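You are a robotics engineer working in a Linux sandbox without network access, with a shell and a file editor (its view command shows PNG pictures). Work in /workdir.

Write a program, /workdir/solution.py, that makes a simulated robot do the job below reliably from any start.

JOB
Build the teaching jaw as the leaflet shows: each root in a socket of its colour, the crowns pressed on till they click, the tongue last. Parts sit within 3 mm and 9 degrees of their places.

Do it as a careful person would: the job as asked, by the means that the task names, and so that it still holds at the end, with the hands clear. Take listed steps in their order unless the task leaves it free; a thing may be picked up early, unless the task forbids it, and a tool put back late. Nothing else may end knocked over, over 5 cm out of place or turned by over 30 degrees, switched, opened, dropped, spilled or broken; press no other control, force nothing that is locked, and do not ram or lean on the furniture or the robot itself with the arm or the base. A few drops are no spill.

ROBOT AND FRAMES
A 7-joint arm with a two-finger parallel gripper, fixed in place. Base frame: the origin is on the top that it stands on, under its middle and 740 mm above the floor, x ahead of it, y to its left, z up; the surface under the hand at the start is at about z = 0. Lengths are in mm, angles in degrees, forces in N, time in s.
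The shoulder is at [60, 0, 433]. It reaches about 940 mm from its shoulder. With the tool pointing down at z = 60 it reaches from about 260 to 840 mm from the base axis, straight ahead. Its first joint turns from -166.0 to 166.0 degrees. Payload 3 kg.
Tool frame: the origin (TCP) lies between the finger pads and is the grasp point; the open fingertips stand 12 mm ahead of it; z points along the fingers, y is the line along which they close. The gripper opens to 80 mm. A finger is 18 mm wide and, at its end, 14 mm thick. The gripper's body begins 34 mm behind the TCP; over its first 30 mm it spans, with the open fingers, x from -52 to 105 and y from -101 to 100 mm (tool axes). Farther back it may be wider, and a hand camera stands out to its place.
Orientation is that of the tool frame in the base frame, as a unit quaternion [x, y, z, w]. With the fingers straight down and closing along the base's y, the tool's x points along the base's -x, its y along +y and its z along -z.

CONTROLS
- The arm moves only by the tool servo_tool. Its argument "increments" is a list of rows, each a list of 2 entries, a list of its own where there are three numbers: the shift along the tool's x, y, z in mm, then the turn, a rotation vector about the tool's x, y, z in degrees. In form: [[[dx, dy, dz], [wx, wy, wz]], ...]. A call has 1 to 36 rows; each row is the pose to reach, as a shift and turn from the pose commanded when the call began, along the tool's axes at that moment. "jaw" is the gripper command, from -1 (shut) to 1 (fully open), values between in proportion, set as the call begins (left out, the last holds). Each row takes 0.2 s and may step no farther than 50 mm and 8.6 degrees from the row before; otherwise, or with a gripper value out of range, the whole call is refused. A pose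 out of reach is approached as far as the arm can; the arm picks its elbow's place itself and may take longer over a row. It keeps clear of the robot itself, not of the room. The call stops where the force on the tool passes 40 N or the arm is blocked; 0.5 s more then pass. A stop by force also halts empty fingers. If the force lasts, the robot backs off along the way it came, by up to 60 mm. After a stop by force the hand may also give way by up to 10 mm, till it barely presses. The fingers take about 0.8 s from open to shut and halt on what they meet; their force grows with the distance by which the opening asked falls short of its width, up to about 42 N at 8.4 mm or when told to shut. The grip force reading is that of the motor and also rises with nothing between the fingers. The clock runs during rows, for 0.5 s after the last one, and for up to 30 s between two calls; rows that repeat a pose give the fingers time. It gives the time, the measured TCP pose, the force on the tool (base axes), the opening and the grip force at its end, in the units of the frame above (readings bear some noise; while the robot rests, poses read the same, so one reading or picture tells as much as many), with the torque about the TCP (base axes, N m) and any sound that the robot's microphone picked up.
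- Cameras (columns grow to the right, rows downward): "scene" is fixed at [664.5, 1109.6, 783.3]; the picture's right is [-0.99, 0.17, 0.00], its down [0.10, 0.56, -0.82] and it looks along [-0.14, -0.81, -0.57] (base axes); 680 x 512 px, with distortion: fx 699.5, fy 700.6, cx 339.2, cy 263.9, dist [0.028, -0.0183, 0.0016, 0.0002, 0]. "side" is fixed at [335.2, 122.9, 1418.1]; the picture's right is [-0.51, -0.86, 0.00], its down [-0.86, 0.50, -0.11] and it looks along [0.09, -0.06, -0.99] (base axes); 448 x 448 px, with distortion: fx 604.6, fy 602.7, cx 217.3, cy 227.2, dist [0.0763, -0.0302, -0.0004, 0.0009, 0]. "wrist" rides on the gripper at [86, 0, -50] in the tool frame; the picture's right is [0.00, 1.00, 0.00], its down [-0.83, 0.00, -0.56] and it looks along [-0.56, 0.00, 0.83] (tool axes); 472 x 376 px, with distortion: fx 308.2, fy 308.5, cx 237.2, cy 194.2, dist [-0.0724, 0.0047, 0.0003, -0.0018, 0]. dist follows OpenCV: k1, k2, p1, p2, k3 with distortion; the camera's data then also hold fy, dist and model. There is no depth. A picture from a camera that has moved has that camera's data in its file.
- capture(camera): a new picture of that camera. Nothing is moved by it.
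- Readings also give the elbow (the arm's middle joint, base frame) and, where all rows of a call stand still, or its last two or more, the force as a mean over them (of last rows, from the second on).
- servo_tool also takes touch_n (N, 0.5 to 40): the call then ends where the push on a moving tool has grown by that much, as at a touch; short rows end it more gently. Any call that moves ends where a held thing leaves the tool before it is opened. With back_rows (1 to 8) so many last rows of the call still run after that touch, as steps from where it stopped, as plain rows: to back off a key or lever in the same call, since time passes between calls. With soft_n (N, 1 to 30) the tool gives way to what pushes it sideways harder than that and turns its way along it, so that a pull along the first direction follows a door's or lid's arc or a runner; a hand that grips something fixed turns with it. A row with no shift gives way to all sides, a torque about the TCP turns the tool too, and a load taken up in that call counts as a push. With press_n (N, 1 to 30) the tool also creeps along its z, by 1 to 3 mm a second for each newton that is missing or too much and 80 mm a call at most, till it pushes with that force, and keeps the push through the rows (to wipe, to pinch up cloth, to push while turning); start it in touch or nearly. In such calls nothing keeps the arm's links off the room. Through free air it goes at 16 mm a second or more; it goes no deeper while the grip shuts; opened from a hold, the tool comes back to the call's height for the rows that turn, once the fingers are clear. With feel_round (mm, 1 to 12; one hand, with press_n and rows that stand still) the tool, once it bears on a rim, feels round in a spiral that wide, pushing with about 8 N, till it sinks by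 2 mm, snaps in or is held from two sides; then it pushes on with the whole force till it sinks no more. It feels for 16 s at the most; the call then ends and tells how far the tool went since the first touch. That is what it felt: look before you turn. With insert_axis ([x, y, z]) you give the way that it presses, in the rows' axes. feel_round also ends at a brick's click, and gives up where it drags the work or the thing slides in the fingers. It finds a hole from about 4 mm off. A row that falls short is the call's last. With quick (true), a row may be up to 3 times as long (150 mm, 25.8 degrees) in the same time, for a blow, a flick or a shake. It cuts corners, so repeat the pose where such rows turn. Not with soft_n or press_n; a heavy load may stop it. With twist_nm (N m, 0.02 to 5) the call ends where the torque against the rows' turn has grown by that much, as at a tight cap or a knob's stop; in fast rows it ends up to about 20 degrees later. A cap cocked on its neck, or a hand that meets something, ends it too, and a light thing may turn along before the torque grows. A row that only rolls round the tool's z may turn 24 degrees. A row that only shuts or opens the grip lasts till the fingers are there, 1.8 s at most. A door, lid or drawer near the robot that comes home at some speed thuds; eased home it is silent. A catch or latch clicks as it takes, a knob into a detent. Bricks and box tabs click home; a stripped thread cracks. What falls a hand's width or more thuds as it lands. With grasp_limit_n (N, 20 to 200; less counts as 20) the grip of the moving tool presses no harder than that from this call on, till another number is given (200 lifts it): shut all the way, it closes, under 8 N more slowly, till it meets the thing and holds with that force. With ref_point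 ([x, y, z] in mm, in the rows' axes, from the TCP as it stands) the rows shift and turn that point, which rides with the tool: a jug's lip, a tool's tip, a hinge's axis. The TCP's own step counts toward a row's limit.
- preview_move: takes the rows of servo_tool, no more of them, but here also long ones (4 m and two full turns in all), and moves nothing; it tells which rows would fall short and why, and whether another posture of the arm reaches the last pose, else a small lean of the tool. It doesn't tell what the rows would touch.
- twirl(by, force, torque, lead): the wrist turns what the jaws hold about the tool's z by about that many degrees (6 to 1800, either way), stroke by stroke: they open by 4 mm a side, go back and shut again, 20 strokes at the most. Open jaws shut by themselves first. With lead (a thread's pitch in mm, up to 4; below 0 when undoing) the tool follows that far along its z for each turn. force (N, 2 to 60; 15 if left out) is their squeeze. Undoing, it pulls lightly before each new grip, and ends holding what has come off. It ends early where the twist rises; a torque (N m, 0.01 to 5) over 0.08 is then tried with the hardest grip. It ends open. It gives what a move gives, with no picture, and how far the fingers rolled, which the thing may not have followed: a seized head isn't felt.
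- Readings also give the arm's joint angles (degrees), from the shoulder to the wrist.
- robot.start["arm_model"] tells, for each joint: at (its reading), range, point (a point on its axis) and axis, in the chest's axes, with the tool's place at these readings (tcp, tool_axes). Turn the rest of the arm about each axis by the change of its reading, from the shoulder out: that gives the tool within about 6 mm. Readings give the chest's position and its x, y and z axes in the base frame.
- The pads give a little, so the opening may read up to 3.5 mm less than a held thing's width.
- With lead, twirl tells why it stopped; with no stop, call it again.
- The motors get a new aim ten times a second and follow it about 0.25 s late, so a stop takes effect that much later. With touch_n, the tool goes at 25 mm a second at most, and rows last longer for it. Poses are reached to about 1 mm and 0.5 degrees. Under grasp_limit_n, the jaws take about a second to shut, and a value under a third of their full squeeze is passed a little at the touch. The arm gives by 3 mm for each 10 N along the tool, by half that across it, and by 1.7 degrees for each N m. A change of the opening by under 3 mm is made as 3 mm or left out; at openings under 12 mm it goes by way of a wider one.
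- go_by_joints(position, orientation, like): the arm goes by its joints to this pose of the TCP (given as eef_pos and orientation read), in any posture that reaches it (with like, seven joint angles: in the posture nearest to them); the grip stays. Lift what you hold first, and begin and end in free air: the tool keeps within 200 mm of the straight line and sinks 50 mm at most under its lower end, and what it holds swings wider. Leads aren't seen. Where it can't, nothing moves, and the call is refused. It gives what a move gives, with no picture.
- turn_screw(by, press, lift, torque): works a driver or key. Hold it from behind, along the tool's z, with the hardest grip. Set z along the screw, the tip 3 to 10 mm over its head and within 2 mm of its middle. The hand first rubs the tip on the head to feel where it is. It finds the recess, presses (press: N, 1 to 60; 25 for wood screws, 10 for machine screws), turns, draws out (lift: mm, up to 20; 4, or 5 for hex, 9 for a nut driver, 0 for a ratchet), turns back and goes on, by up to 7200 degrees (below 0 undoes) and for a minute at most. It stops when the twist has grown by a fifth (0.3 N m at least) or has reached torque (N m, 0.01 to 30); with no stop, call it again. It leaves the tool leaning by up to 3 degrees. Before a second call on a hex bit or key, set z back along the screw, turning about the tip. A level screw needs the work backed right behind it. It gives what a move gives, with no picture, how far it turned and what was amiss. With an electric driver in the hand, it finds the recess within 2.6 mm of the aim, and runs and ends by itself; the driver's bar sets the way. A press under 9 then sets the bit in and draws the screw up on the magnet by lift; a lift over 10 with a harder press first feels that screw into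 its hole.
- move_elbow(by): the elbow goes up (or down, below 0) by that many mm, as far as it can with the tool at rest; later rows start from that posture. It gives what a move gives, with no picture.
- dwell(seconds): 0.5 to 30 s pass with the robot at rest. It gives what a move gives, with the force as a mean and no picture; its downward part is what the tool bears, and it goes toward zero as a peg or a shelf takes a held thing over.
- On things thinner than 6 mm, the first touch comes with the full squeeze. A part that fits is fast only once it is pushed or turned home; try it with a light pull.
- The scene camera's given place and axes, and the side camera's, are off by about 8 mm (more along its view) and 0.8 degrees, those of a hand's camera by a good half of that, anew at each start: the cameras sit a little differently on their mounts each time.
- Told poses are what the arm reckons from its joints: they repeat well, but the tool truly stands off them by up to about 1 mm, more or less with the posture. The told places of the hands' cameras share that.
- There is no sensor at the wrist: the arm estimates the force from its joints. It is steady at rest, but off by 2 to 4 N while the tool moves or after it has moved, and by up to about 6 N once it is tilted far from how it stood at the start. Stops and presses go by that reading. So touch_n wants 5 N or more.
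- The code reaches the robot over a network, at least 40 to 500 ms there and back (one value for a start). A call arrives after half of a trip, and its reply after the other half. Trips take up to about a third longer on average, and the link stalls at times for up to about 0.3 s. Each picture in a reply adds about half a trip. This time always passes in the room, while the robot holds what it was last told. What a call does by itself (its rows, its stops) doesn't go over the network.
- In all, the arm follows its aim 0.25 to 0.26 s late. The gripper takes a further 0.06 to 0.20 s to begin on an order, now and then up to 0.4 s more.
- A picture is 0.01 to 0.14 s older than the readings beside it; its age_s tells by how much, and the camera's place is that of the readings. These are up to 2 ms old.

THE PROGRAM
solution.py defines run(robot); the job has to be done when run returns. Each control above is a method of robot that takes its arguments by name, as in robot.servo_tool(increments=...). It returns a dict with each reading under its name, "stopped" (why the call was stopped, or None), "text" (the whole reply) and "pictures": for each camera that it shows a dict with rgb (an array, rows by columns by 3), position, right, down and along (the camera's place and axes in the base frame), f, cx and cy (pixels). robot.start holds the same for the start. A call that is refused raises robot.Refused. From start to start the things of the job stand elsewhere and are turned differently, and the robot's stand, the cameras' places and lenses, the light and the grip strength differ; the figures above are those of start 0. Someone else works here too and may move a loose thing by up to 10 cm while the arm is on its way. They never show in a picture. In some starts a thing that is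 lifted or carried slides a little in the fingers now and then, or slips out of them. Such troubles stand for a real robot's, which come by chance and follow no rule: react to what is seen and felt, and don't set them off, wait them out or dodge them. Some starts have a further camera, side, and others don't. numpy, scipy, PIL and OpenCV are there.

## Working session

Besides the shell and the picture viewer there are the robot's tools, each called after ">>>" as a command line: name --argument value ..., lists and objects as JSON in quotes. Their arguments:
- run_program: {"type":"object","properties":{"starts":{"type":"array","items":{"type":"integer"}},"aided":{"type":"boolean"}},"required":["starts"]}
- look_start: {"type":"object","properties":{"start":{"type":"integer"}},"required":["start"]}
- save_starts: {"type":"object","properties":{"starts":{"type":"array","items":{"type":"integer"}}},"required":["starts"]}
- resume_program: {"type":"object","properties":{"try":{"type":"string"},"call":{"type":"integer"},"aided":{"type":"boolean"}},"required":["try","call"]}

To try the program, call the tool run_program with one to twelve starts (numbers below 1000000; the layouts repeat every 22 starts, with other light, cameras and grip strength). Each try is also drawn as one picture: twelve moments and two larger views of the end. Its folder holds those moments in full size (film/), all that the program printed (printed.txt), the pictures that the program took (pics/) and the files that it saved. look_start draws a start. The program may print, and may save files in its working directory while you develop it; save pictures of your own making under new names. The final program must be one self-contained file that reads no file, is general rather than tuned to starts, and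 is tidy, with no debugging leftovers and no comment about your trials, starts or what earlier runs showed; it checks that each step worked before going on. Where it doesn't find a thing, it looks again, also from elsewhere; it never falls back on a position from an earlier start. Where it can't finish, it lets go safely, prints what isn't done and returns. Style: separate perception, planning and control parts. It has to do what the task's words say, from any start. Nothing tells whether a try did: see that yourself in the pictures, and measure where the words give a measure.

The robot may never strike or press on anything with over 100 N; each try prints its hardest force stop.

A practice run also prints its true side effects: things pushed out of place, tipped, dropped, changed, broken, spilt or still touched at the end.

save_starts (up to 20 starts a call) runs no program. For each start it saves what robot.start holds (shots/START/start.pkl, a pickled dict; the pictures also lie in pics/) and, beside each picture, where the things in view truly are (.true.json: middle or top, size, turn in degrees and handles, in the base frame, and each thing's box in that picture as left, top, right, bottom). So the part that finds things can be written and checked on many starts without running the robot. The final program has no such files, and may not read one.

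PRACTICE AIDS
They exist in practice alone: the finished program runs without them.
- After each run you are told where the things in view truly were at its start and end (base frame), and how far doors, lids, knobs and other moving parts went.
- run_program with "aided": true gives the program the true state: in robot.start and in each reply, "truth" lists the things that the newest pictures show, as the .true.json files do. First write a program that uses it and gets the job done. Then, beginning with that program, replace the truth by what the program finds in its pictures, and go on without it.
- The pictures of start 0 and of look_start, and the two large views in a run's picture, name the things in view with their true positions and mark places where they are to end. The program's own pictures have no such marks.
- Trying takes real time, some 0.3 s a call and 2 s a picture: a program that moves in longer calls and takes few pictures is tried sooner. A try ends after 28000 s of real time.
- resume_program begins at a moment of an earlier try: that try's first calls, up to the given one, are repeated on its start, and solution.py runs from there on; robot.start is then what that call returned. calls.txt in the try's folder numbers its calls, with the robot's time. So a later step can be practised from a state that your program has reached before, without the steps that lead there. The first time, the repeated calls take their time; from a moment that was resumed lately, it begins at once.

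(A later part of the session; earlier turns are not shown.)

```bash
cd /workdir && cat src/00_head.py src/10_shapes.py src/20_view.py
```

```text
"""Builds the teaching jaw: roots into their sockets, crowns pressed on, the tongue last.

The file has five parts: the kit's shapes, perception, planning, control and the job itself.
Lengths are in mm, angles in degrees, and poses are 4 x 4 matrices in the base frame.
"""
import functools
import itertools
from dataclasses import dataclass, replace

import cv2
import numpy as np
from scipy import ndimage
from scipy.spatial import ConvexHull
from scipy.spatial.transform import Rotation

UP = np.array([0.0, 0.0, 1.0])


def pose(position=(0, 0, 0), turn=(0, 0, 0)):
    """Pose from a position and a rotation vector."""
    T = np.eye(4)
    T[:3, :3] = cv2.Rodrigues(np.radians(np.asarray(turn, float)))[0]
    T[:3, 3] = position
    return T


def flat(x, y, z, yaw):
    """Upright pose, turned by yaw about the vertical."""
    return pose((x, y, z), (0, 0, yaw))


def shifted(T, by):
    """The pose moved along the base axes."""
    return pose(by) @ T


def inverse(T):
    inv = np.eye(4)
    inv[:3, :3] = T[:3, :3].T
    inv[:3, 3] = -T[:3, :3].T @ T[:3, 3]
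    return inv


def place(T, points):
    return np.asarray(points, float) @ T[:3, :3].T + T[:3, 3]


def turn_of(T):
    return Rotation.from_matrix(T[:3, :3]).as_rotvec(degrees=True)


def yaw_of(T):
    return np.degrees(np.arctan2(T[1, 0], T[0, 0]))


def tilt_of(T):
    return np.degrees(np.arccos(np.clip(T[2, 2], -1, 1)))


def difference(A, B):
    """Distance and angle between two poses."""
    D = inverse(A) @ B
    return np.linalg.norm(D[:3, 3]), np.linalg.norm(turn_of(D))


def between(A, B, share):
    D = inverse(A) @ B
    return A @ pose(share * D[:3, 3], share * turn_of(D))


def wrap(angle, period=360):
    return (angle + period / 2) % period - period / 2


def unit(v):
    return v / np.maximum(np.linalg.norm(v, axis=-1, keepdims=True), 1e-9)


def lattice(*axes):
    return np.stack(np.meshgrid(*axes, indexing="ij"), -1)



# ======================================================================================
# The kit: every thing is a set of convex pieces, each of one colour
# ======================================================================================

FACETS = unit(np.array([d for d in itertools.product((-1, 0, 1), repeat=3) if any(d)]
                       + [(x, y, 0) for x in (-2, -1, 1, 2) for y in (-2, -1, 1, 2) if abs(x) != abs(y)]
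                       + [(0, -3 ** 0.5, 1), (0, 3 ** 0.5, -1)], float))
ROOT_FOOT, RIM_HEIGHT, TRAY_HEIGHT, TRAY_FLOOR = 18.0, 42.6, 16.0, 4.0


class Shape:
    def __init__(self, name, pieces):
        self.name = name
        self.colours = [colour for colour, _ in pieces]
        self.pieces = [corners for _, corners in pieces]
        self.bounds = np.array([(corners @ FACETS.T).max(0) for corners in self.pieces])
        self.corners = np.vstack(self.pieces)
        low, high = self.corners.min(0), self.corners.max(0)
        self.middle, self.half = (low + high) / 2, (high - low) / 2
        self.radius = np.linalg.norm(self.corners - self.middle, axis=1).max()


class Kind(Shape):
    """A part to be fitted: where it is held, where it goes and how hard it is pushed home."""

    def __init__(self, name, pieces, grip, places, foot=ROOT_FOOT, push=0, keyed=False):
        super().__init__(name, pieces)
        self.grip, self.push, self.keyed = grip, push, keyed
        self.seats = [flat(x, y, foot, yaw) for x, y, yaw in places]
        self.rooted = foot == ROOT_FOOT


@dataclass(eq=False)
class Thing:
    shape: Shape
    pose: np.ndarray

    @property
    def middle(self):
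        return place(self.pose, self.shape.middle)


def loft(z, x, y, power=2.0, taper=0.0, shift=0.0, corners=32):
    """Corners of a body through level rings, given their heights and half sizes; a high power squares them."""
    angle = (np.arange(corners) + 0.5) * 2 * np.pi / corners
    u, v = (np.sign(w) * np.abs(w) ** (2 / power) for w in (np.cos(angle), np.sin(angle)))
    z, x, y, shift = (column[:, None] for column in np.broadcast_arrays(np.atleast_1d(z), x, y, shift))
    return np.stack([u * (x - taper * v * y), shift + v * y, z + 0 * u], -1).reshape(-1, 3)


def block(x, y, z):
    return lattice(x, y, z).reshape(-1, 3).astype(float)


def root(colour, x, y, taper=0.0):
    inset = np.array([2.5, 1.2, 0, 0])
    return [(colour, loft([0, 2.4, 7, 24.6], x - inset, y - inset, 14, taper, corners=16))]


def cusps(colour, x, y, base, top, size):
    heights = [base, (base + 3 * top) / 4, top]
    hill = loft(heights, size[0] * np.array([1, 0.52, 0.18]), size[1] * np.array([1, 0.52, 0.18]), corners=12)
    return [(colour, hill + (dx, dy, 0)) for dx in sorted({-x, x}) for dy in (-y, y)]


def crown(colours, z, x, y, power, hills):
    """A crown's side, and its top with the cusps, which on metal looks unlike the side."""
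    side, top = colours
    cap = loft([z[-1], z[-1] + 1], [x[-1], x[-1] - 0.4], [y[-1], y[-1] - 0.4], power)
    return [(side, loft(z, x, y, power)), (top, cap)] + cusps(top, *hills)


def stump(colour, collar, power, peg):
    return [(colour, loft([24.6, 27], *collar, power)),
            (colour, loft([27, 36.8, 38.5], peg[0] - np.array([0, 0, 1.1]), peg[1] - np.array([0, 0, 1.1]), 14,
                          corners=16))]


# The sockets along the arch: place (x, y, yaw) in the jaw's frame, colour, and half sizes and taper of the rim.
HALF_ARCH = [(-92.4, 54.6, -80.2), (-86.2, 23.2, -77.7), (-78.0, -9.7, -73.2), (-68.8, -36.5, -66.8),
             (-58.5, -57.3, -59.0), (-44.8, -75.05, -43.6), (-27.8, -86.3, -24.1), (-9.5, -91.25, -7.55)]
ARCH = HALF_ARCH + [(-x, y, -yaw) for x, y, yaw in HALF_ARCH[::-1]]
ARCH_COLOURS = ("purple orange red yellow yellow green blue blue "
                "blue blue green yellow black orange metal purple").split()
RIM_SIZES = {"blue": (8.0, 9.85, 0.13), "green": (9.4, 11.55, 0.13), "yellow": (10.45, 12.45, 0),
             "black": (9.7, 11.3, 0), "orange": (15.15, 13.4, 0), "red": (14.95, 13.3, 0),
             "metal": (12.0, 10.45, 0), "purple": (13.3, 11.7, 0)}


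def sockets(colour):
    return [spot for spot, its in zip(ARCH, ARCH_COLOURS) if its == colour]


def gum():
    spots = [(-95.9, 75.0, -81)] + ARCH + [(95.9, 75.0, 81)]
    widths = np.array([21, 22.1, 23.7, 23.5, 21.2, 20.4, 19.2, 17.7, 17.5])
    slices = [place(flat(x, y, 0, yaw), loft([12, 34.5, 42.3], 0, width - np.array([0, 2.4, 4.5]), 14, corners=8))
              for (x, y, yaw), width in zip(spots, np.r_[widths, widths[::-1]])]
    return [("pink", np.vstack(pair)) for pair in zip(slices, slices[1:])]


RIMS = Shape("socket rims", [
    (colour, place(flat(x, y, 0, yaw), loft(RIM_HEIGHT, *RIM_SIZES[colour][:2], 12, RIM_SIZES[colour][2])))
    for (x, y, yaw), colour in zip(ARCH, ARCH_COLOURS)])
JAW = Shape("jaw", [("grey", loft([0, 12], 119.4, 115.2, 15, shift=-2.6, corners=48)),
                    ("pink", loft([12, 27], [24.1, 25.3], [44.6, 45.9], 2.6, shift=21.2)),
                    ("pink", loft([27, 36.5], 7, 20.4, 40, 0.105, 21, corners=8))] + gum())
TRAY = Shape("tray", [("grey", loft([0, TRAY_HEIGHT], 54.7, 106.3, 20, corners=48))])
HOLES = {TRAY: block([-27, 27], [-78, -26, 26, 78], [TRAY_FLOOR]), JAW: [(x, y, ROOT_FOOT) for x, y, _ in ARCH]}
LEAFLET = Shape("leaflet", [("paper", place(pose((0, 0, 1), (-30, 0, 0)), block([-211, 211], [0, 2], [0, 298]))),
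                            ("paper", block([-211, 211], [0, 193], [0, 3]))])
GLOVE_BOX = Shape("glove box", [("navy", block([-110, 110], [-57.5, 57.5], [0, 56]))])
JAR = Shape("jar", [("green", loft([0, 41], 31, 31))])
STAND = Shape("stand", [("black", block([-200, 145], [-125, 215], [70, 100])),
                        ("paper", loft([0, 70], 122, 122)), ("paper", loft([100, 350], 90, 90) + (60, 0, 0)),
                        ("navy", loft([100, 1200], 40, 40) + (-150, 170, 0))])

INCISOR = Kind("incisor", root("blue", 4.7, 6.1, 0.135) + [("ivory", loft(
    [24.6, 27.5, 30, 34, 39, 44, 48, 49.7], [5.9, 6.6, 7.2, 7.7, 8.3, 8.5, 8.3, 7.6],
    [7.4, 8.4, 8.6, 8.4, 6.8, 4.3, 1.9, 0.9], 2.5, shift=[0, 0, 0, 0, -0.55, -1.3, -1.9, -1.8]))],
    38.0, sockets("blue"), keyed=True)
CANINE = Kind("canine", root("green", 5.9, 7.75, 0.13) + [("ivory", loft(
    [24.6, 27.5, 30, 35, 40, 44, 48, 51, 52.4], [7.3, 8.0, 8.6, 9.7, 10.1, 9.3, 6.6, 3.1, 0.5],
    [9.3, 10.25, 10.55, 10.3, 8.9, 6.9, 4.5, 2.5, 1.0], 2.45, shift=[0, 0, 0, 0, -0.3, -0.8, -1.3, -1.6, -1.9]))],
    38.0, sockets("green"), keyed=True)
PREMOLAR = Kind("premolar", root("yellow", 7.05, 8.45) + [("ivory", loft(
    [24.5, 27.5, 31, 36, 41, 44.1], [9.15, 9.96, 10.4, 10.6, 10.4, 9.6], [10.5, 11.4, 11.9, 12.1, 11.9, 11.6], 2.43))]
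    + cusps("ivory", 0, 7.2, 44.3, 48, (7.9, 5.4)), 39.0, sockets("yellow"))
MOLAR = Kind("molar", root("orange", 11.45, 9.8) + [("ivory", loft(
    [24.6, 27.6, 30.5, 35, 39, 42.3], [14.05, 15.05, 15.5, 15.8, 15.6, 15.2], [13.15, 14.2, 14.6, 14.85, 14.65, 14.1],
    3.1))] + cusps("ivory", 7.3, 7.0, 42.6, 46.5, (7.2, 7.0)), 39.0, sockets("orange"))
WISDOM = Kind("wisdom tooth", root("purple", 9.55, 8.05) + [("ivory", loft(
    [24.5, 27.5, 30, 34, 38, 40], [12.25, 13.4, 13.8, 13.9, 13.7, 13.4], [11.4, 12.45, 12.9, 13.0, 12.8, 12.45],
    3.05))] + cusps("ivory", 6.5, 6.4, 41.1, 44.2, (6.1, 5.9)), 39.0, sockets("purple"))
IMPLANT = Kind("implant", [("metal", loft([0, 2, 16], [5.2, 6.7, 6.7], [5.2, 6.7, 6.7], corners=16)),
                           ("metal", loft([16, 24.6], 8.6, 6.5, 14, corners=16))]
               + stump("metal", (13.8, 12.9), 3, (7.7, 6.25)), 40.5, sockets("metal"))
PREMOLAR_STUMP = Kind("premolar stump", root("black", 6.6, 8.1) + stump("ivory", (9.2, 10.5), 2.43, (5.65, 6.9)),
                      40.5, sockets("black"))
MOLAR_STUMP = Kind("molar stump", root("red", 11.4, 9.8) + stump("ivory", (13.8, 12.9), 3, (9.9, 8.95)),
                   40.5, sockets("red"))
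WHITE_CROWN = Kind("white crown", crown(
    ("white", "white"), [0, 3, 7, 11, 13.8], [14.1, 15.3, 15.8, 15.6, 15.25], [13.2, 14.3, 14.8, 14.6, 14.25], 3.1,
    (7.3, 7.0, 15, 18.2, (7.2, 7.0))), 14.5, sockets("metal"), 45.0, 28)
STEEL_CROWN = Kind("steel crown", crown(
    ("mirror", "metal"), [0, 3, 8, 14.7], [9.2, 10.0, 10.4, 9.95], [10.5, 11.4, 11.9, 11.15], 2.5,
    (0, 6.75, 15.7, 20, (7.55, 4.9))), 14.5, sockets("black"), 45.0, 28)
GOLD_CROWN = Kind("gold crown", crown(
    ("olive", "gold"), [0, 3, 7, 13.8], [13.6, 14.7, 15.1, 15.2], [12.8, 13.9, 14.3, 14.2], 3.0,
    (7.3, 6.8, 14.8, 18, (6.95, 6.45))), 14.5, sockets("red"), 45.0, 28)
TONGUE = Kind("tongue", [("pink", loft([0, 2, 10, 15.2, 19.2, 22.7, 25.3], [22.6, 24.6, 24.8, 23.7, 21.1, 14.5, 6],
                                       [47.1, 49.7, 49.8, 48, 44.4, 35.1, 20], 2.48, -0.072, corners=40))],
              15.0, [(0, 21.2, 0)], 27.0, 22, keyed=True)

# The leaflet's steps, in three stages: the roots, the crowns and the tongue.
STAGES = [[[INCISOR], [CANINE], [PREMOLAR], [MOLAR], [WISDOM], [IMPLANT, PREMOLAR_STUMP, MOLAR_STUMP]],
          [[WHITE_CROWN, STEEL_CROWN, GOLD_CROWN]],
          [[TONGUE]]]
KINDS = [kind for stage in STAGES for step in stage for kind in step]
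CROWN_OF = {IMPLANT: WHITE_CROWN, PREMOLAR_STUMP: STEEL_CROWN, MOLAR_STUMP: GOLD_CROWN}


@functools.cache
def hand_balls(gap):
    """The hand as balls (x, y, z, radius) in the tool's frame; the fingers come first."""
    def balls(radius, x, y, z):
        points = block(x, y, z)
        return np.c_[points, np.full(len(points), radius)]

    finger = np.vstack([balls(2, [-7, -2.3, 2.3, 7], [2, 7, 12], [10, 5, 0]),
                        balls(4, [-5, 0, 5], [4, 12], [-6, -12]), balls(6, [-4, 4], [7, 18], [-20, -28])])
    finger[:, 1] += gap / 2
    return np.vstack([finger, finger * (1, -1, 1, 1),
                      balls(10, [-11, 11], np.linspace(-91, 91, 17), [-44]),
                      balls(26, [0], np.linspace(-76, 76, 7), [-62, -85]),
                      balls(7, [-46, -36], [-11, 0, 11], [-48, -60, -72]),
                      balls(18, [91], [-7, 7], [-58]), balls(14, [60], [0], [-78]),
                      balls(50, [0], [0], [-125, -165]), balls(58, [0], [0], [-205, -245])])



FINGER_BALLS = int((hand_balls(0)[:, 2] > -30).sum())

# ======================================================================================
# Perception: pictures
# ======================================================================================

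CAMERA_PITCH = 34.18
CAMERA_MOUNT = pose((86, 0, -50), (0, -CAMERA_PITCH, 0)) @ pose(turn=(0, 0, 90))
FINGER_ROW = 265

# Tones are log brightness, redness and blueness, balanced so that the table has TABLE_TONE. A colour runs from a pale
# to a full (redness, blueness), within a tolerance, and between two brightnesses.
TABLE_TONE = np.array([4.55, -0.26, -0.10], np.float32)
PALETTE = {"table": ((-0.27, -0.03), (-0.24, -0.18), 0.06, (0, 9)),
           "paper": ((-0.01, 0.01), (0.09, -0.05), 0.06, (3.9, 9)),
           "grey": ((-0.01, 0.01), (0.09, -0.01), 0.04, (4.1, 9)),
           "white": ((-0.03, 0.02), (0.05, -0.05), 0.04, (4.7, 9)),
           "metal": ((-0.08, 0.02), (0.01, -0.01), 0.05, (3.7, 5.2)),
           "black": ((-0.14, -0.08), (0.05, -0.03), 0.06, (0, 3.9)),
           "ivory": ((-0.01, -0.10), (0.18, -0.17), 0.045, (4.2, 9)),
           "gold": ((0.10, -0.40), (0.30, -1.20), 0.12, (0, 9)),
           "olive": ((-0.15, -0.40), (0.15, -1.00), 0.14, (0, 4.6)),
           "yellow": ((0.11, -0.42), (0.22, -1.30), 0.08, (0, 9)),
           "orange": ((0.30, -0.28), (0.68, -0.85), 0.085, (0, 9)),
           "red": ((0.38, -0.10), (1.15, -0.14), 0.06, (0, 9)),
           "pink": ((0.35, 0.03), (0.80, 0.09), 0.055, (0, 9)),
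           "purple": ((0.07, 0.21), (0.38, 0.68), 0.075, (0, 9)),
           "blue": ((-0.18, 0.27), (-0.60, 0.50), 0.10, (0, 9)),
           "navy": ((-0.20, 0.42), (-1.00, 0.62), 0.11, (0, 9)),
           "green": ((-0.39, -0.33), (-0.82, -0.52), 0.08, (0, 9))}


def likeness(tones, colour):
    """How well balanced tones match a colour, from 0 to 1."""
    pale, full, tolerance, (darkest, brightest) = PALETTE[colour]
    run = np.subtract(full, pale, dtype=np.float32)
    offset = tones[..., 1:] - np.float32(pale)
    offset -= (offset @ run / (run @ run)).clip(0, 1)[..., None] * run
    beyond = tones[..., 0] - tones[..., 0].clip(darkest, brightest)
    return np.exp(-((offset[..., 0] ** 2 + offset[..., 1] ** 2) / tolerance ** 2 + (beyond / 0.15) ** 2) / 2)


class Camera:
    """A camera's lens, and what has been measured of how its told place is off."""

    def __init__(self, picture):
        self.K = np.array([[picture["f"], 0, picture["cx"]], [0, picture.get("fy", picture["f"]), picture["cy"]],
                           [0, 0, 1.0]])
        self.size = picture["rgb"].shape[1::-1]
        distortion = np.array(picture.get("dist", np.zeros(5)), float)
        self.maps = cv2.initUndistortRectifyMap(self.K, distortion, None, self.K, self.size, cv2.CV_32FC1)
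        self.correction = np.eye(4)
        self.offsets = []
        self.cast = np.zeros(3, np.float32)

    def balance(self, views):
        """Measures the colour cast on the table, which fills most of the views."""
        tones = np.vstack([view.raw[::4, ::4].reshape(-1, 3) for view in views])
        for reach in (0.16, 0.1, 0.08):
            table = np.linalg.norm((tones - self.cast - TABLE_TONE)[:, 1:], axis=1) < reach
            if table.mean() > 0.02:
                self.cast = np.median(tones[table], 0) - TABLE_TONE


class View:
    """An undistorted picture as log brightness, redness and blueness, and the place it was taken from."""

    def __init__(self, camera, picture, tool=None, gap=None):
        self.camera, self.gap = camera, gap
        self.told = pose(picture["position"])
        axes = np.transpose([picture["right"], picture["down"], picture["along"]])
        self.told[:3, :3] = Rotation.from_matrix(axes).as_matrix()
        if tool is not None:
            camera.offsets.append(tool[:3, 3] - self.tool[:3, 3])
            self.told = shifted(self.told, np.mean(camera.offsets[-30:], 0))
        rgb = cv2.remap(picture["rgb"].astype(np.float32), *camera.maps, cv2.INTER_CUBIC,
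                        borderMode=cv2.BORDER_REPLICATE)
        red, green, blue = cv2.split(np.log(cv2.GaussianBlur(rgb.clip(0), (0, 0), 0.5) + 12))
        self.raw = np.dstack([(red + green + blue) / 3, red - green, blue - green])
        self.settle()

    def settle(self):
        """Takes up the camera's correction, and masks the fingers."""
        self.pose = self.told @ self.camera.correction
        self.usable = np.pad(np.ones(np.subtract(self.raw.shape[:2], 4), np.uint8), 2)
        if self.gap is not None:
            finger = np.vstack([block([-10, 10], [-1, 16], [13, -10]), block([-12, 12], [0, 30], [-25])])
            for side in (-1, 1):
                self.paint(self.usable, place(self.tool, (finger + (0, self.gap / 2, 0)) * (1, side, 1)), 0)

    @property
    def tool(self):
        return self.told @ inverse(CAMERA_MOUNT)

    @property
    def eye(self):
        return self.pose[:3, 3]

    def project(self, points):
        rays = place(inverse(self.pose), points) @ self.camera.K.T
        return rays[..., :2] / np.maximum(rays[..., 2:], 1e-3)

    def tones(self, pixels):
        return sample(self.raw, pixels) - self.camera.cast

    def paint(self, image, corners, value):
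        """Fills the silhouette of a convex body."""
        hull = cv2.convexHull(np.clip(self.project(corners) * 16, -1e6, 1e6).astype(np.int32))
        cv2.fillConvexPoly(image, hull, value, shift=4)

    def cover(self, image, thing, value):
        for piece in thing.shape.pieces:
            self.paint(image, place(thing.pose, piece), value)

    def sees(self, points):
        return sample(self.usable, self.project(points)) > 0

    def faces(self, thing):
        corners = thing.shape.corners
        return self.sees(place(thing.pose, corners[::len(corners) // 24 + 1])).mean() > 0.3


def sample(image, pixels):
    """The image's values at these pixels, and zero outside it."""
    count = pixels.size // 2
    width = min(max(count, 1), 4096)
    rows = np.zeros((-(-max(count, 1) // width) * width, 2), np.float32)
    rows[:count] = pixels.reshape(-1, 2).clip(-9, 9999)
    values = cv2.remap(image, rows.reshape(-1, width, 2), None, cv2.INTER_LINEAR)
    return values.reshape(len(rows), -1)[:count].reshape(pixels.shape[:-1] + image.shape[2:])


def blocked(eyes, points, T, bounds):
    """Which lines of sight pass through one of the convex pieces with these bounds at pose T."""
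    eyes, points = place(inverse(T), eyes), place(inverse(T), points)
    slope = ((points - eyes) @ FACETS.T)[..., None, :] + 1e-9
    crossing = (bounds - (eyes @ FACETS.T)[..., None, :]) / slope
    enter = np.where(slope < 0, crossing, 0).max(-1)
    leave = np.where(slope > 0, crossing, 0.997).min(-1)
    return (enter < np.minimum(leave, 0.997)).any(-1)


def hidden(eye, points, things):
    """Which points lie behind or inside one of the things."""
    result = np.zeros(len(points), bool)
    sight = unit(points - eye)
    for thing in things:
        near = np.linalg.norm(np.cross(sight, thing.middle - eye), axis=1) < thing.shape.radius
        if near.any():
            result[near] |= blocked(eye, points[near], thing.pose, thing.shape.bounds)
    return result
```

```bash
cd /workdir && cat src/21_fit.py src/22_find.py src/23_parts.py
```

```text
# ======================================================================================
# Perception: fitting a shape's outline to the edges in several views
# ======================================================================================

UPRIGHT = (30, 30, 0.01, 0.01, 0.01, 60)
FREE = (30, 30, 30, 60, 60, 60)


def outline(view, thing, others, step):
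    """Visible points of the thing's outline, their outward normals in the picture and their pieces' numbers."""
    shape = thing.shape
    bodies = np.split(place(thing.pose, shape.corners), np.cumsum([len(piece) for piece in shape.pieces])[:-1])
    points, normals, numbers, hulls = [], [], [], []
    for number, corners in enumerate(bodies):
        pixels = view.project(corners).clip(-3000, 3000)
        hull = cv2.convexHull(pixels.astype(np.float32), returnPoints=False)[:, 0]
        after = np.append(hull[1:], hull[0])
        sides = pixels[after] - pixels[hull]
        lengths = np.hypot(*sides.T) + 1e-9
        outward = sides[:, ::-1] * (1, -1) / lengths[:, None]
        ends = np.cumsum(lengths)
        along = np.arange(step / 2, ends[-1], step)
        side = np.searchsorted(ends, along)
        share = ((ends[side] - along) / lengths[side])[:, None]
        points.append(share * corners[hull[side]] + (1 - share) * corners[after[side]])
        normals.append(outward[side])
        numbers.append(np.full(len(side), number))
        hulls.append((outward, (outward * pixels[hull]).sum(1)))
    points, normals, numbers = np.vstack(points), np.vstack(normals), np.concatenate(numbers)
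    colours = np.array(shape.colours)
    shown = view.sees(points) & (colours[numbers] != "mirror")
    points, normals, numbers = points[shown], normals[shown], numbers[shown]
    beside = view.project(points) + 0.7 * normals
    covered = np.zeros(len(points), bool)
    for number, (outward, offsets) in enumerate(hulls):
        inside = ((beside @ outward.T - offsets).max(1) < 0.3) & (numbers != number) & ~covered
        unlike = inside & (colours[numbers] != colours[number])
        if unlike.any():
            inside[unlike] = blocked(view.eye, points[unlike], thing.pose, shape.bounds[number:number + 1])
        covered |= inside
    covered[~covered] = hidden(view.eye, points[~covered], others)
    return points[~covered], normals[~covered], numbers[~covered]


def edges(view, pixels, normals, colours, spread):
    """For each outline point: how far out the likeliest edge lies (pixels), and how clear it is (0 to 1)."""
    reach = int(2 * max(2, 2.5 * spread)) + 5
    offsets = np.arange(-reach, reach + 1) / 2
    profiles = view.tones(pixels[:, None] + offsets[:, None] * normals[:, None])
    slopes = ndimage.gaussian_filter1d(profiles, 1.3, axis=1, order=1, mode="nearest")
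    slope = np.linalg.norm(slopes * (2, 3.5, 3.5), axis=2)
    clear = slope / (slope + 0.1)
    rating = clear ** 2 * np.exp(-(offsets / spread) ** 2 / 4.5)
    rating[:, 1:-1] *= (slope[:, 1:-1] >= slope[:, :-2]) & (slope[:, 1:-1] > slope[:, 2:])
    rating = rating[:, 3:-3]
    for colour in set(colours):
        rows = colours == colour
        like = likeness(profiles[rows], colour)
        rating[rows] *= (0.25 + like[:, :-6]) * (1.25 - like[:, 6:])
    rows, best = np.arange(len(pixels)), rating.argmax(1) + 3
    before, at, after = (slope[rows, best + k] for k in (-1, 0, 1))
    fine = np.clip((before - after) / (2 * (before - 2 * at + after) - 1e-9), -0.5, 0.5)
    return offsets[best] + fine / 2, clear[rows, best] * (rating.max(1) > 0)


@dataclass(eq=False)
class Fit:
    thing: Thing
    support: float = 0.0
    paint: float = 0.0
    count: int = 0

    @property
    def score(self):
        return self.support * self.paint * self.count / (self.count + 40)


def fit(thing, views, spreads, slack=UPRIGHT, others=(), axes=np.eye(3), calibrate=False):
    """Moves the thing till its outline lies on the edges in the views.

    The spreads say, round by round, how many mm off it may still be. The slack says how freely it shifts along and
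    turns about the axes. Every view may be off by a little, as the arm's readings are; with calibrate, the place of
    the camera on its mount is found as well.
    """
    thing = Thing(thing.shape, thing.pose)
    views = [view for view in views if view.faces(thing)]
    if not views:
        return Fit(thing)
    mount = np.array([4, 4, 8, 0.6, 0.6, 0.6]) * (1 if calibrate else 1e-4)
    give = np.concatenate([slack, mount, np.full(3 * len(views), 0.35)])
    state = np.zeros(len(give))
    for spread in spreads:
        rows, misses, weights, tolerances, paints = [], [], [], [], []
        for k, view in enumerate(views):
            columns = slice(12 + 3 * k, 15 + 3 * k)
            eye, turned, f = view.eye, view.pose[:3, :3], view.camera.K[0, 0]
            scale = f / np.linalg.norm(thing.middle - eye)
            seen = Thing(thing.shape, shifted(thing.pose, state[columns]))
            points, normals, numbers = outline(view, seen, others, max(2.0, thing.shape.radius * scale / 25))
            if len(points) < 6:
                continue
            pixels, colours = view.project(points), np.array(thing.shape.colours)[numbers]
            miss, clear = edges(view, pixels, normals, colours, max(0.8, spread * scale))
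            local = (points - eye) @ turned
            pull = np.c_[normals, -(normals * local[:, :2]).sum(1) / local[:, 2]] * f / local[:, 2:]
            row = np.zeros((len(points), len(give)))
            row[:, columns] = pull @ turned.T
            row[:, :3] = row[:, columns] @ axes
            row[:, 3:6] = np.radians(np.cross(points - thing.middle, row[:, columns])) @ axes
            row[:, 6:12] = -np.c_[pull, np.radians(np.cross(local, pull))]
            rows.append(row), misses.append(miss), weights.append(clear)
            tolerances.append(np.full(len(miss), max(0.8, spread * scale)))
            inner = view.tones(pixels - normals * max(1.6, 1.2 * scale))
            paints += [(colour, likeness(inner[colours == colour], colour)) for colour in set(colours)]
        if not rows:
            return Fit(thing)
        J, miss, clear, tolerance = np.vstack(rows), *map(np.concatenate, (misses, weights, tolerances))
        step = np.zeros(len(give))
        for _ in range(4):
            weighted = J.T * (clear ** 2 / (1 + ((miss - J @ step) / (0.6 * tolerance)) ** 2) / tolerance)
            step = np.linalg.solve(weighted @ J + np.diag(give ** -2), weighted @ miss - state / give ** 2)
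        state += step
        about = pose(thing.middle)
        thing.pose = about @ pose(axes @ step[:3], axes @ step[3:6]) @ inverse(about) @ thing.pose
        if calibrate:
            views[0].camera.correction = views[0].camera.correction @ pose(step[6:9], step[9:12])
            for view in views:
                view.settle()
    support = np.mean(clear * np.exp(-((miss - J @ step) / (0.8 * tolerance)) ** 2))
    by_colour = [np.concatenate([like for its, like in paints if its == colour]) for colour in dict(paints)]
    paint = np.mean([(like.sum() + 1) / (len(like) + 2) for like in by_colour])
    return Fit(thing, support, paint, len(miss))


# ======================================================================================
# Perception: finding the jaw and the fixtures
# ======================================================================================

def level(height, cell):
    """A level grid over all that the arm reaches."""
    return lattice(np.arange(-300, 1150, cell), np.arange(-900, 1000, cell), [height])[:, :, 0].astype(float)


def colour_map(views, points, colour, others=()):
    """How often the views show that colour at each point."""
    like = seen = 0
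    for view in views:
        shown = view.usable.copy()
        for thing in others:
            view.cover(shown, thing, 0)
        pixels = view.project(points)
        weight = sample(shown, pixels)
        like, seen = like + weight * likeness(view.tones(pixels), colour), seen + weight
    return like / (seen + 0.3)


def best_overlay(evidence, ground, wanted, unwanted, yaws):
    """Slides and turns a template of wanted and unwanted points over a map; gives the best score and pose."""
    cell = ground[1, 0, 0] - ground[0, 0, 0]
    reach = int(np.linalg.norm(np.vstack([wanted, unwanted])[:, :2], axis=1).max() / cell) + 1
    best = (-np.inf, None)
    for yaw in yaws:
        kernel = np.zeros((2 * reach + 1,) * 2, np.float32)
        for points, sign in ((wanted, 1), (unwanted, -1)):
            cells = np.round(place(flat(0, 0, 0, yaw), points)[:, :2] / cell).astype(int) + reach
            np.add.at(kernel, tuple(cells.T), sign / len(points))
        scores = sum(cv2.filter2D(values.astype(np.float32), -1, weights, borderType=cv2.BORDER_CONSTANT)
                     for values, weights in ((evidence, kernel.clip(0)), (evidence.clip(0), kernel.clip(max=0))))
        at = np.unravel_index(scores.argmax(), scores.shape)
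        if scores[at] > best[0]:
            best = (scores[at], flat(*ground[at][:2], 0, yaw))
    return best


def spot_jaw(views):
    """Roughly where the jaw stands, from its pink arch, or None."""
    ground = level(30, 6)
    arch = [flat(x, y, 0, yaw) for x, y, yaw in ARCH]
    wanted = [place(spot, block([-7, 7], [-15, 15], [0])) for spot in arch] + [block([-12, 12], [-9, 11, 31, 51], [0])]
    unwanted = [place(spot, block([-7, 7], [-45], [0])) for spot in arch]
    unwanted += [block([-46, 46], [15, 35, 55, 75], [0]), block([-90, -30, 30, 90], [105], [0])]
    score, found = best_overlay(colour_map(views, ground, "pink"), ground, np.vstack(wanted), np.vstack(unwanted),
                                range(0, 360, 4))
    return Thing(JAW, found) if score > 0.25 else None


def fit_jaw(jaw, views, others=(), calibrate=False, slack=UPRIGHT):
    """The jaw fitted by its outline and then by its sockets' rims."""
    body = fit(jaw, views, [6, 4, 3, 2, 1.5, 1], slack, others, calibrate=calibrate)
    rims = fit(Thing(RIMS, body.thing.pose), views, [1.5, 1, 0.8, 0.6], (1, 1, 0.01, 0.01, 0.01, 0.3), others,
               calibrate=calibrate)
    count = body.count + rims.count
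    support = (body.support * body.count + rims.support * rims.count) / max(count, 1)
    return Fit(Thing(JAW, (rims if rims.count > 60 else body).thing.pose), support, body.paint, count)


class Table:
    """The table's top, as far as it is seen, as a convex polygon."""

    def __init__(self, views):
        ground = level(0, 10)
        green = ndimage.binary_opening(colour_map(views, ground, "table") > 0.35, np.ones((3, 3)))
        self.sides = ConvexHull(ground[green][:, :2]).equations

    def margin(self, points):
        """How far inside its edge the points lie."""
        return -(points[..., :2] @ self.sides[:, :2].T + self.sides[:, 2]).max(-1)


def find_fixture(shape, views, others, table):
    """A thing of one colour that stands on the table, found by its footprint, or None."""
    colour = shape.colours[0]
    ground = level(0 if shape is LEAFLET else shape.corners[:, 2].max(), 8)
    evidence = colour_map(views, ground, colour, others) * (table.margin(ground) > 0)
    evidence = ndimage.grey_closing(evidence, 7) - 0.5 * colour_map(views, ground, "table", others)
    inner, outer = (shape.middle + block(*[np.linspace(-half, half, 12) for half in shape.half[:2] + margin], [0])
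                    for margin in (-6, 16))
    outer = outer[(np.abs(outer - shape.middle)[:, :2] > shape.half[:2] + 15).any(1)]
    _, guess = best_overlay(evidence, ground, inner, outer, range(0, 180, 5))
    centre = pose(shape.middle)
    guesses = [guess @ centre @ flat(0, y, 0, yaw) @ inverse(centre) for y in (-20, 0, 20) for yaw in (0, 180)]
    best = max((fit(Thing(shape, T), views, [16, 12, 8, 5, 3, 2, 1.5], others=others) for T in guesses),
               key=lambda found: found.score)
    return best.thing if best.score > 0.12 else None


# ======================================================================================
# Perception: finding the loose parts
# ======================================================================================

PART_COLOURS = sorted({colour for kind in KINDS for colour in kind.colours} - {"mirror"})
# The parts' colours that tell against a backdrop; against any other they tell nothing.
TELLING = {"table": set(PART_COLOURS) - {"black"},
           "grey": set(PART_COLOURS) - {"black", "metal", "white"},
           "pink": {"ivory"}}
CELL = 4
FAINT, CLEAR = 0.08, 0.3


def cues(view, known):
    """For each pixel: how much it looks like a loose part, and how high the known thing behind it reaches."""
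    tones = view.raw - view.camera.cast
    like = {colour: likeness(tones, colour) for colour in {*PART_COLOURS, *TELLING}}
    backdrops = [*TELLING, None]
    backdrop, height = np.zeros(view.usable.shape, np.uint8), np.zeros(view.usable.shape, np.float32)
    for thing in known:
        for colour, piece in zip(thing.shape.colours, thing.shape.pieces):
            corners = place(thing.pose, piece)
            mask = np.zeros_like(backdrop)
            view.paint(mask, corners, backdrops.index(colour if colour in TELLING else None))
            backdrop = np.maximum(backdrop, mask)
            height = np.maximum(height, (mask > 0) * np.float32(corners[:, 2].max()))
    backdrop = cv2.dilate(backdrop, np.ones((3, 3)))
    odd = np.zeros_like(height)
    for number, (colour, telling) in enumerate(TELLING.items()):
        here = np.max([like[its] for its in telling], 0) * (1 - like[colour]) * (1 - like["table"])
        odd[backdrop == number] = here[backdrop == number]
    height[like["table"] > 0.6] = 0
    return np.dstack([odd * view.usable, np.where(view.usable, height, 1e4)])


class Evidence:
    """Cells above the table, with how well the views agree that a loose part fills them."""

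    def __init__(self, views, known, table, low, high):
        self.views, self.maps = views, [cues(view, known) for view in views]
        self.cells = lattice(*(np.arange(a, b, CELL, dtype=float) for a, b in zip(low, high)), np.arange(2, 68, CELL))
        inside = table.margin(self.cells[:, :, 0]) > 15
        self.filled = np.zeros(self.cells.shape[:3], np.float32)
        coarse = self.agreement(self.cells[::2, ::2, ::2])
        likely = ndimage.maximum_filter(coarse, 3).repeat(2, 0).repeat(2, 1).repeat(2, 2) > 0.3
        likely = likely[tuple(map(slice, self.filled.shape))] & inside[..., None]
        self.filled[likely] = self.agreement(self.cells[likely])
        for thing in known:
            self.explain(thing, 1)

    def weights(self, points):
        """Yields each view with the points' pixels, how odd these look and how much they say."""
        for view, image in zip(self.views, self.maps):
            pixels = view.project(points)
            odd, height = np.moveaxis(sample(image, pixels), -1, 0)
            yield view, pixels, odd, np.where(points[..., 2] > height, sample(view.usable, pixels), odd)

    def agreement(self, points):
        votes = total = 0
        for _, _, odd, weight in self.weights(points):
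            votes, total = votes + odd * weight, total + weight * (2 - odd)
        return votes / (total + 1)

    def colours(self, points):
        """For each of the parts' colours, how often it shows at the points."""
        votes, total = np.zeros((len(PART_COLOURS), len(points))), 0.5
        for view, pixels, _, weight in self.weights(points):
            tones = view.tones(pixels)
            votes += [weight * likeness(tones, colour) for colour in PART_COLOURS]
            total = total + weight
        return dict(zip(PART_COLOURS, votes / total))

    def explain(self, thing, margin):
        filled = self.filled > 0.1
        self.filled[filled] *= depth(self.cells[filled], thing) > margin

    def clear(self, cells):
        self.filled[tuple(np.round((cells - self.cells[0, 0, 0]) / CELL).astype(int).T)] = 0

    def take_lump(self):
        """The cells and weights of the strongest lump that is left, or None."""
        strength = ndimage.uniform_filter(self.filled * (self.filled > 0.3), 3) * (self.filled > 0.3)
        peak = np.unravel_index(strength.argmax(), strength.shape)
        if strength[peak] < 0.12:
            return None
        box = tuple(slice(max(0, k - 25), k + 26) for k in peak)
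        labels, _ = ndimage.label(self.filled[box] > 0.3, np.ones((3, 3, 3)))
        lump = labels == labels[tuple(k - part.start for k, part in zip(peak, box))]
        return self.cells[box][lump], self.filled[box][lump]


def depth(points, thing):
    """How far outside the thing the points lie, below zero inside."""
    along = place(inverse(thing.pose), points) @ FACETS.T
    return np.min([(along - bounds).max(-1) for bounds in thing.shape.bounds], 0)


@functools.cache
def stuffing(kind):
    """Points that fill a kind's shape, by colour."""
    points = (kind.middle + block(*[np.arange(-half + 1, half, kind.radius / 7) for half in kind.half]))
    inside = np.array([(points @ FACETS.T < bounds).all(1) for bounds in kind.bounds])
    return {colour: points[inside[np.array(kind.colours) == colour].any(0)]
            for colour in set(kind.colours) - {"mirror"}}


def resting_height(spot, known):
    """Where a part's foot stands at this spot: in a hole or socket, on a tray or the jaw's plate, or on the table."""
    for thing in known:
        if thing.shape in HOLES and depth(np.r_[spot[:2], 5], thing) < 0:
            holes = place(thing.pose, HOLES[thing.shape])
            misses = np.linalg.norm((holes - spot)[:, :2], axis=1)
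            return holes[misses.argmin()] if misses.min() < 9 else np.r_[spot[:2], thing.shape.pieces[0][:, 2].max()]
    return np.r_[spot[:2], 0]


TUMBLES = np.array([flat(0, 0, 0, heading) @ pose(turn=(0, tilt, 0)) @ flat(0, 0, 0, roll)
                    for tilt, count in ((25, 6), (55, 10), (88, 16), (180, 1))
                    for heading in np.arange(count) * 360 / count for roll in range(0, 360, 90)])


def guesses(cells, weights, evidence, known, kinds):
    """Likely kinds and poses for a lump: (upright ones, tumbled ones)."""
    low = cells.min(0) - 3 * CELL
    box = lattice(*(np.arange(a, b, CELL) for a, b in zip(low, cells.max(0) + 3.5 * CELL)))
    colours = {colour: share.reshape(box.shape[:3]) for colour, share in evidence.colours(box.reshape(-1, 3)).items()}
    centre = np.average(cells, 0, weights)
    for reach in (40, 25):
        nearness = np.exp(-(np.linalg.norm(cells - centre, axis=1) / reach) ** 2)
        centre = np.average(cells, 0, weights * nearness + 1e-9)

    def rate(kind, poses):
        shares = []
        for colour, points in stuffing(kind).items():
            at = (points @ poses[:, :3, :3].transpose(0, 2, 1) + poses[:, None, :3, 3] - low) / CELL
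            shares.append(ndimage.map_coordinates(colours[colour], np.moveaxis(at, -1, 0), order=1).mean(1))
        return np.prod(shares, 0) ** (1 / len(shares))

    upright, tumbled = [], []
    spots = [resting_height(centre + shift, known) for shift in block(*[np.arange(-12, 13, 4)] * 2, [0])]
    for kind in kinds:
        if min(colours[colour].max() for colour in stuffing(kind)) < 0.1:
            continue
        yaws = np.arange(0, 360 if kind.keyed else 180, 45)
        poses = np.array([pose(spot) for spot in spots]) @ np.array([flat(0, 0, 0, yaw) for yaw in yaws])[:, None]
        poses = poses.reshape(-1, 4, 4)
        rates = rate(kind, poses).reshape(len(yaws), -1)
        upright += [(rates.max(), Thing(kind, poses[k * len(spots) + row.argmax()])) for k, row in enumerate(rates)]
        poses = pose(centre) @ TUMBLES @ pose(-kind.middle)
        poses[:, 2, 3] -= np.minimum(0, (kind.corners @ poses[:, 2, :3].T + poses[:, 2, 3]).min(0))
        for step in (8, 4, 2):
            shifts = np.vstack([np.zeros(3), step * np.eye(3), -step * np.eye(3)])
            tries = np.repeat(poses[:, None], len(shifts), 1)
            tries[..., :3, 3] += shifts
            rates = rate(kind, tries.reshape(-1, 4, 4)).reshape(len(poses), -1)
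            best = np.argsort(-rates.max(1))[:step * 4]
            poses, rates = tries[best, rates[best].argmax(1)], rates[best].max(1)
        tumbled += [(value, Thing(kind, T)) for value, T in zip(rates, poses)]
    top = max((value for value, _ in upright + tumbled), default=0)
    return [[thing for value, thing in group if value > max(0.45 * top, 0.05)] for group in (upright, tumbled)]


def rests(thing, known):
    """Whether the thing is borne by the table or a low fixture, and sinks into nothing but a tray or the jaw."""
    corners = np.vstack([place(thing.pose, thing.shape.corners), thing.middle])
    if corners[:, 2].min() < -4 or any(depth(corners, other).min() < -4 for other in known
                                       if other.shape not in (TRAY, JAW)):
        return False
    return corners[:, 2].min() < 4 or any(depth(corners - 4 * UP, other).min() < 0 for other in known
                                          if other.shape in (TRAY, JAW, LEAFLET))


def stood(thing, known):
    """The thing set upright where it is."""
    return Thing(thing.shape, flat(*resting_height(thing.middle, known), yaw_of(thing.pose)))


def nearest_views(views, spot, known):
    views = [view for view in views if view.sees(spot) and not hidden(view.eye, spot[None], known)[0]]
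    return sorted(views, key=lambda view: np.linalg.norm(view.eye - spot))[:7]


def around(spot, things, reach=200):
    return [thing for thing in things if np.linalg.norm(thing.middle - spot) < thing.shape.radius + reach]


def contest(upright, tumbled, views, known, merit):
    """Fits the guesses and gives the best that can rest there, or None; an upright one is preferred."""
    def refine(things, slack):
        rough = sorted((fit(thing, views, [3, 2], slack, known) for thing in things), key=merit)[-4:]
        return [fit(found.thing, views, [2, 1.5, 1, 1], slack, known) for found in rough]

    free = refine(tumbled, FREE)
    upright = upright + [stood(found.thing, known) for found in free if tilt_of(found.thing.pose) < 12]
    results = [(merit(found), found) for found in refine(upright, UPRIGHT)]
    results += [(0.85 * merit(found), found) for found in free if tilt_of(found.thing.pose) > 6]
    results = [result for result in results if rests(result[1].thing, known)]
    return max(results, key=lambda result: result[0])[1] if results else None


def identify(cells, weights, evidence, known, kinds):
    """The part that explains a lump best, or None."""
    centre = np.average(cells, 0, weights)
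    return contest(*guesses(cells, weights, evidence, known, kinds), nearest_views(evidence.views, centre, known),
                   around(centre, known),
                   lambda found: found.score * (0.25 + np.average(depth(cells, found.thing) < CELL, weights=weights)))


def confirm(part, views, known):
    """The part fitted anew about where it was, however it may be turned, or None."""
    turns = [pose(turn=(0, 0, yaw)) for yaw in range(0, 360 if part.shape.keyed else 180, 30)]
    upright = [Thing(part.shape, stood(part, known).pose @ turn) for turn in turns]
    tumbled = [Thing(part.shape, part.pose @ turn) for turn in (turns if tilt_of(part.pose) > 1 else turns[:1])]
    return contest(upright, tumbled, views, around(part.middle, known), lambda found: found.score)


def find_parts(views, known, table, low, high, kinds, expected=()):
    """The loose parts within a rectangle of the table, as fits. Expected ones that fit less clearly get rivals."""
    again = [confirm(part, views, known + [other for other in expected if other is not part]) for part in expected]
    parts = [found for found in again if found and found.score > CLEAR]
    evidence = Evidence(views, known, table, low, high)
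    for found in parts:
        evidence.explain(found.thing, 10)
    while (lump := evidence.take_lump()) is not None:
        found = identify(*lump, evidence, known + [part.thing for part in parts], kinds)
        if found and found.score > FAINT and (depth(lump[0], found.thing) < CELL).any():
            parts.append(found)
            evidence.explain(found.thing, 10)
        else:
            evidence.clear(lump[0])
    kept = []
    for found in sorted({*parts, *filter(None, again)}, key=lambda found: -found.score):
        if found.score > FAINT and all(depth(found.thing.middle, other.thing) > 3 for other in kept):
            kept.append(found)
    return kept
```

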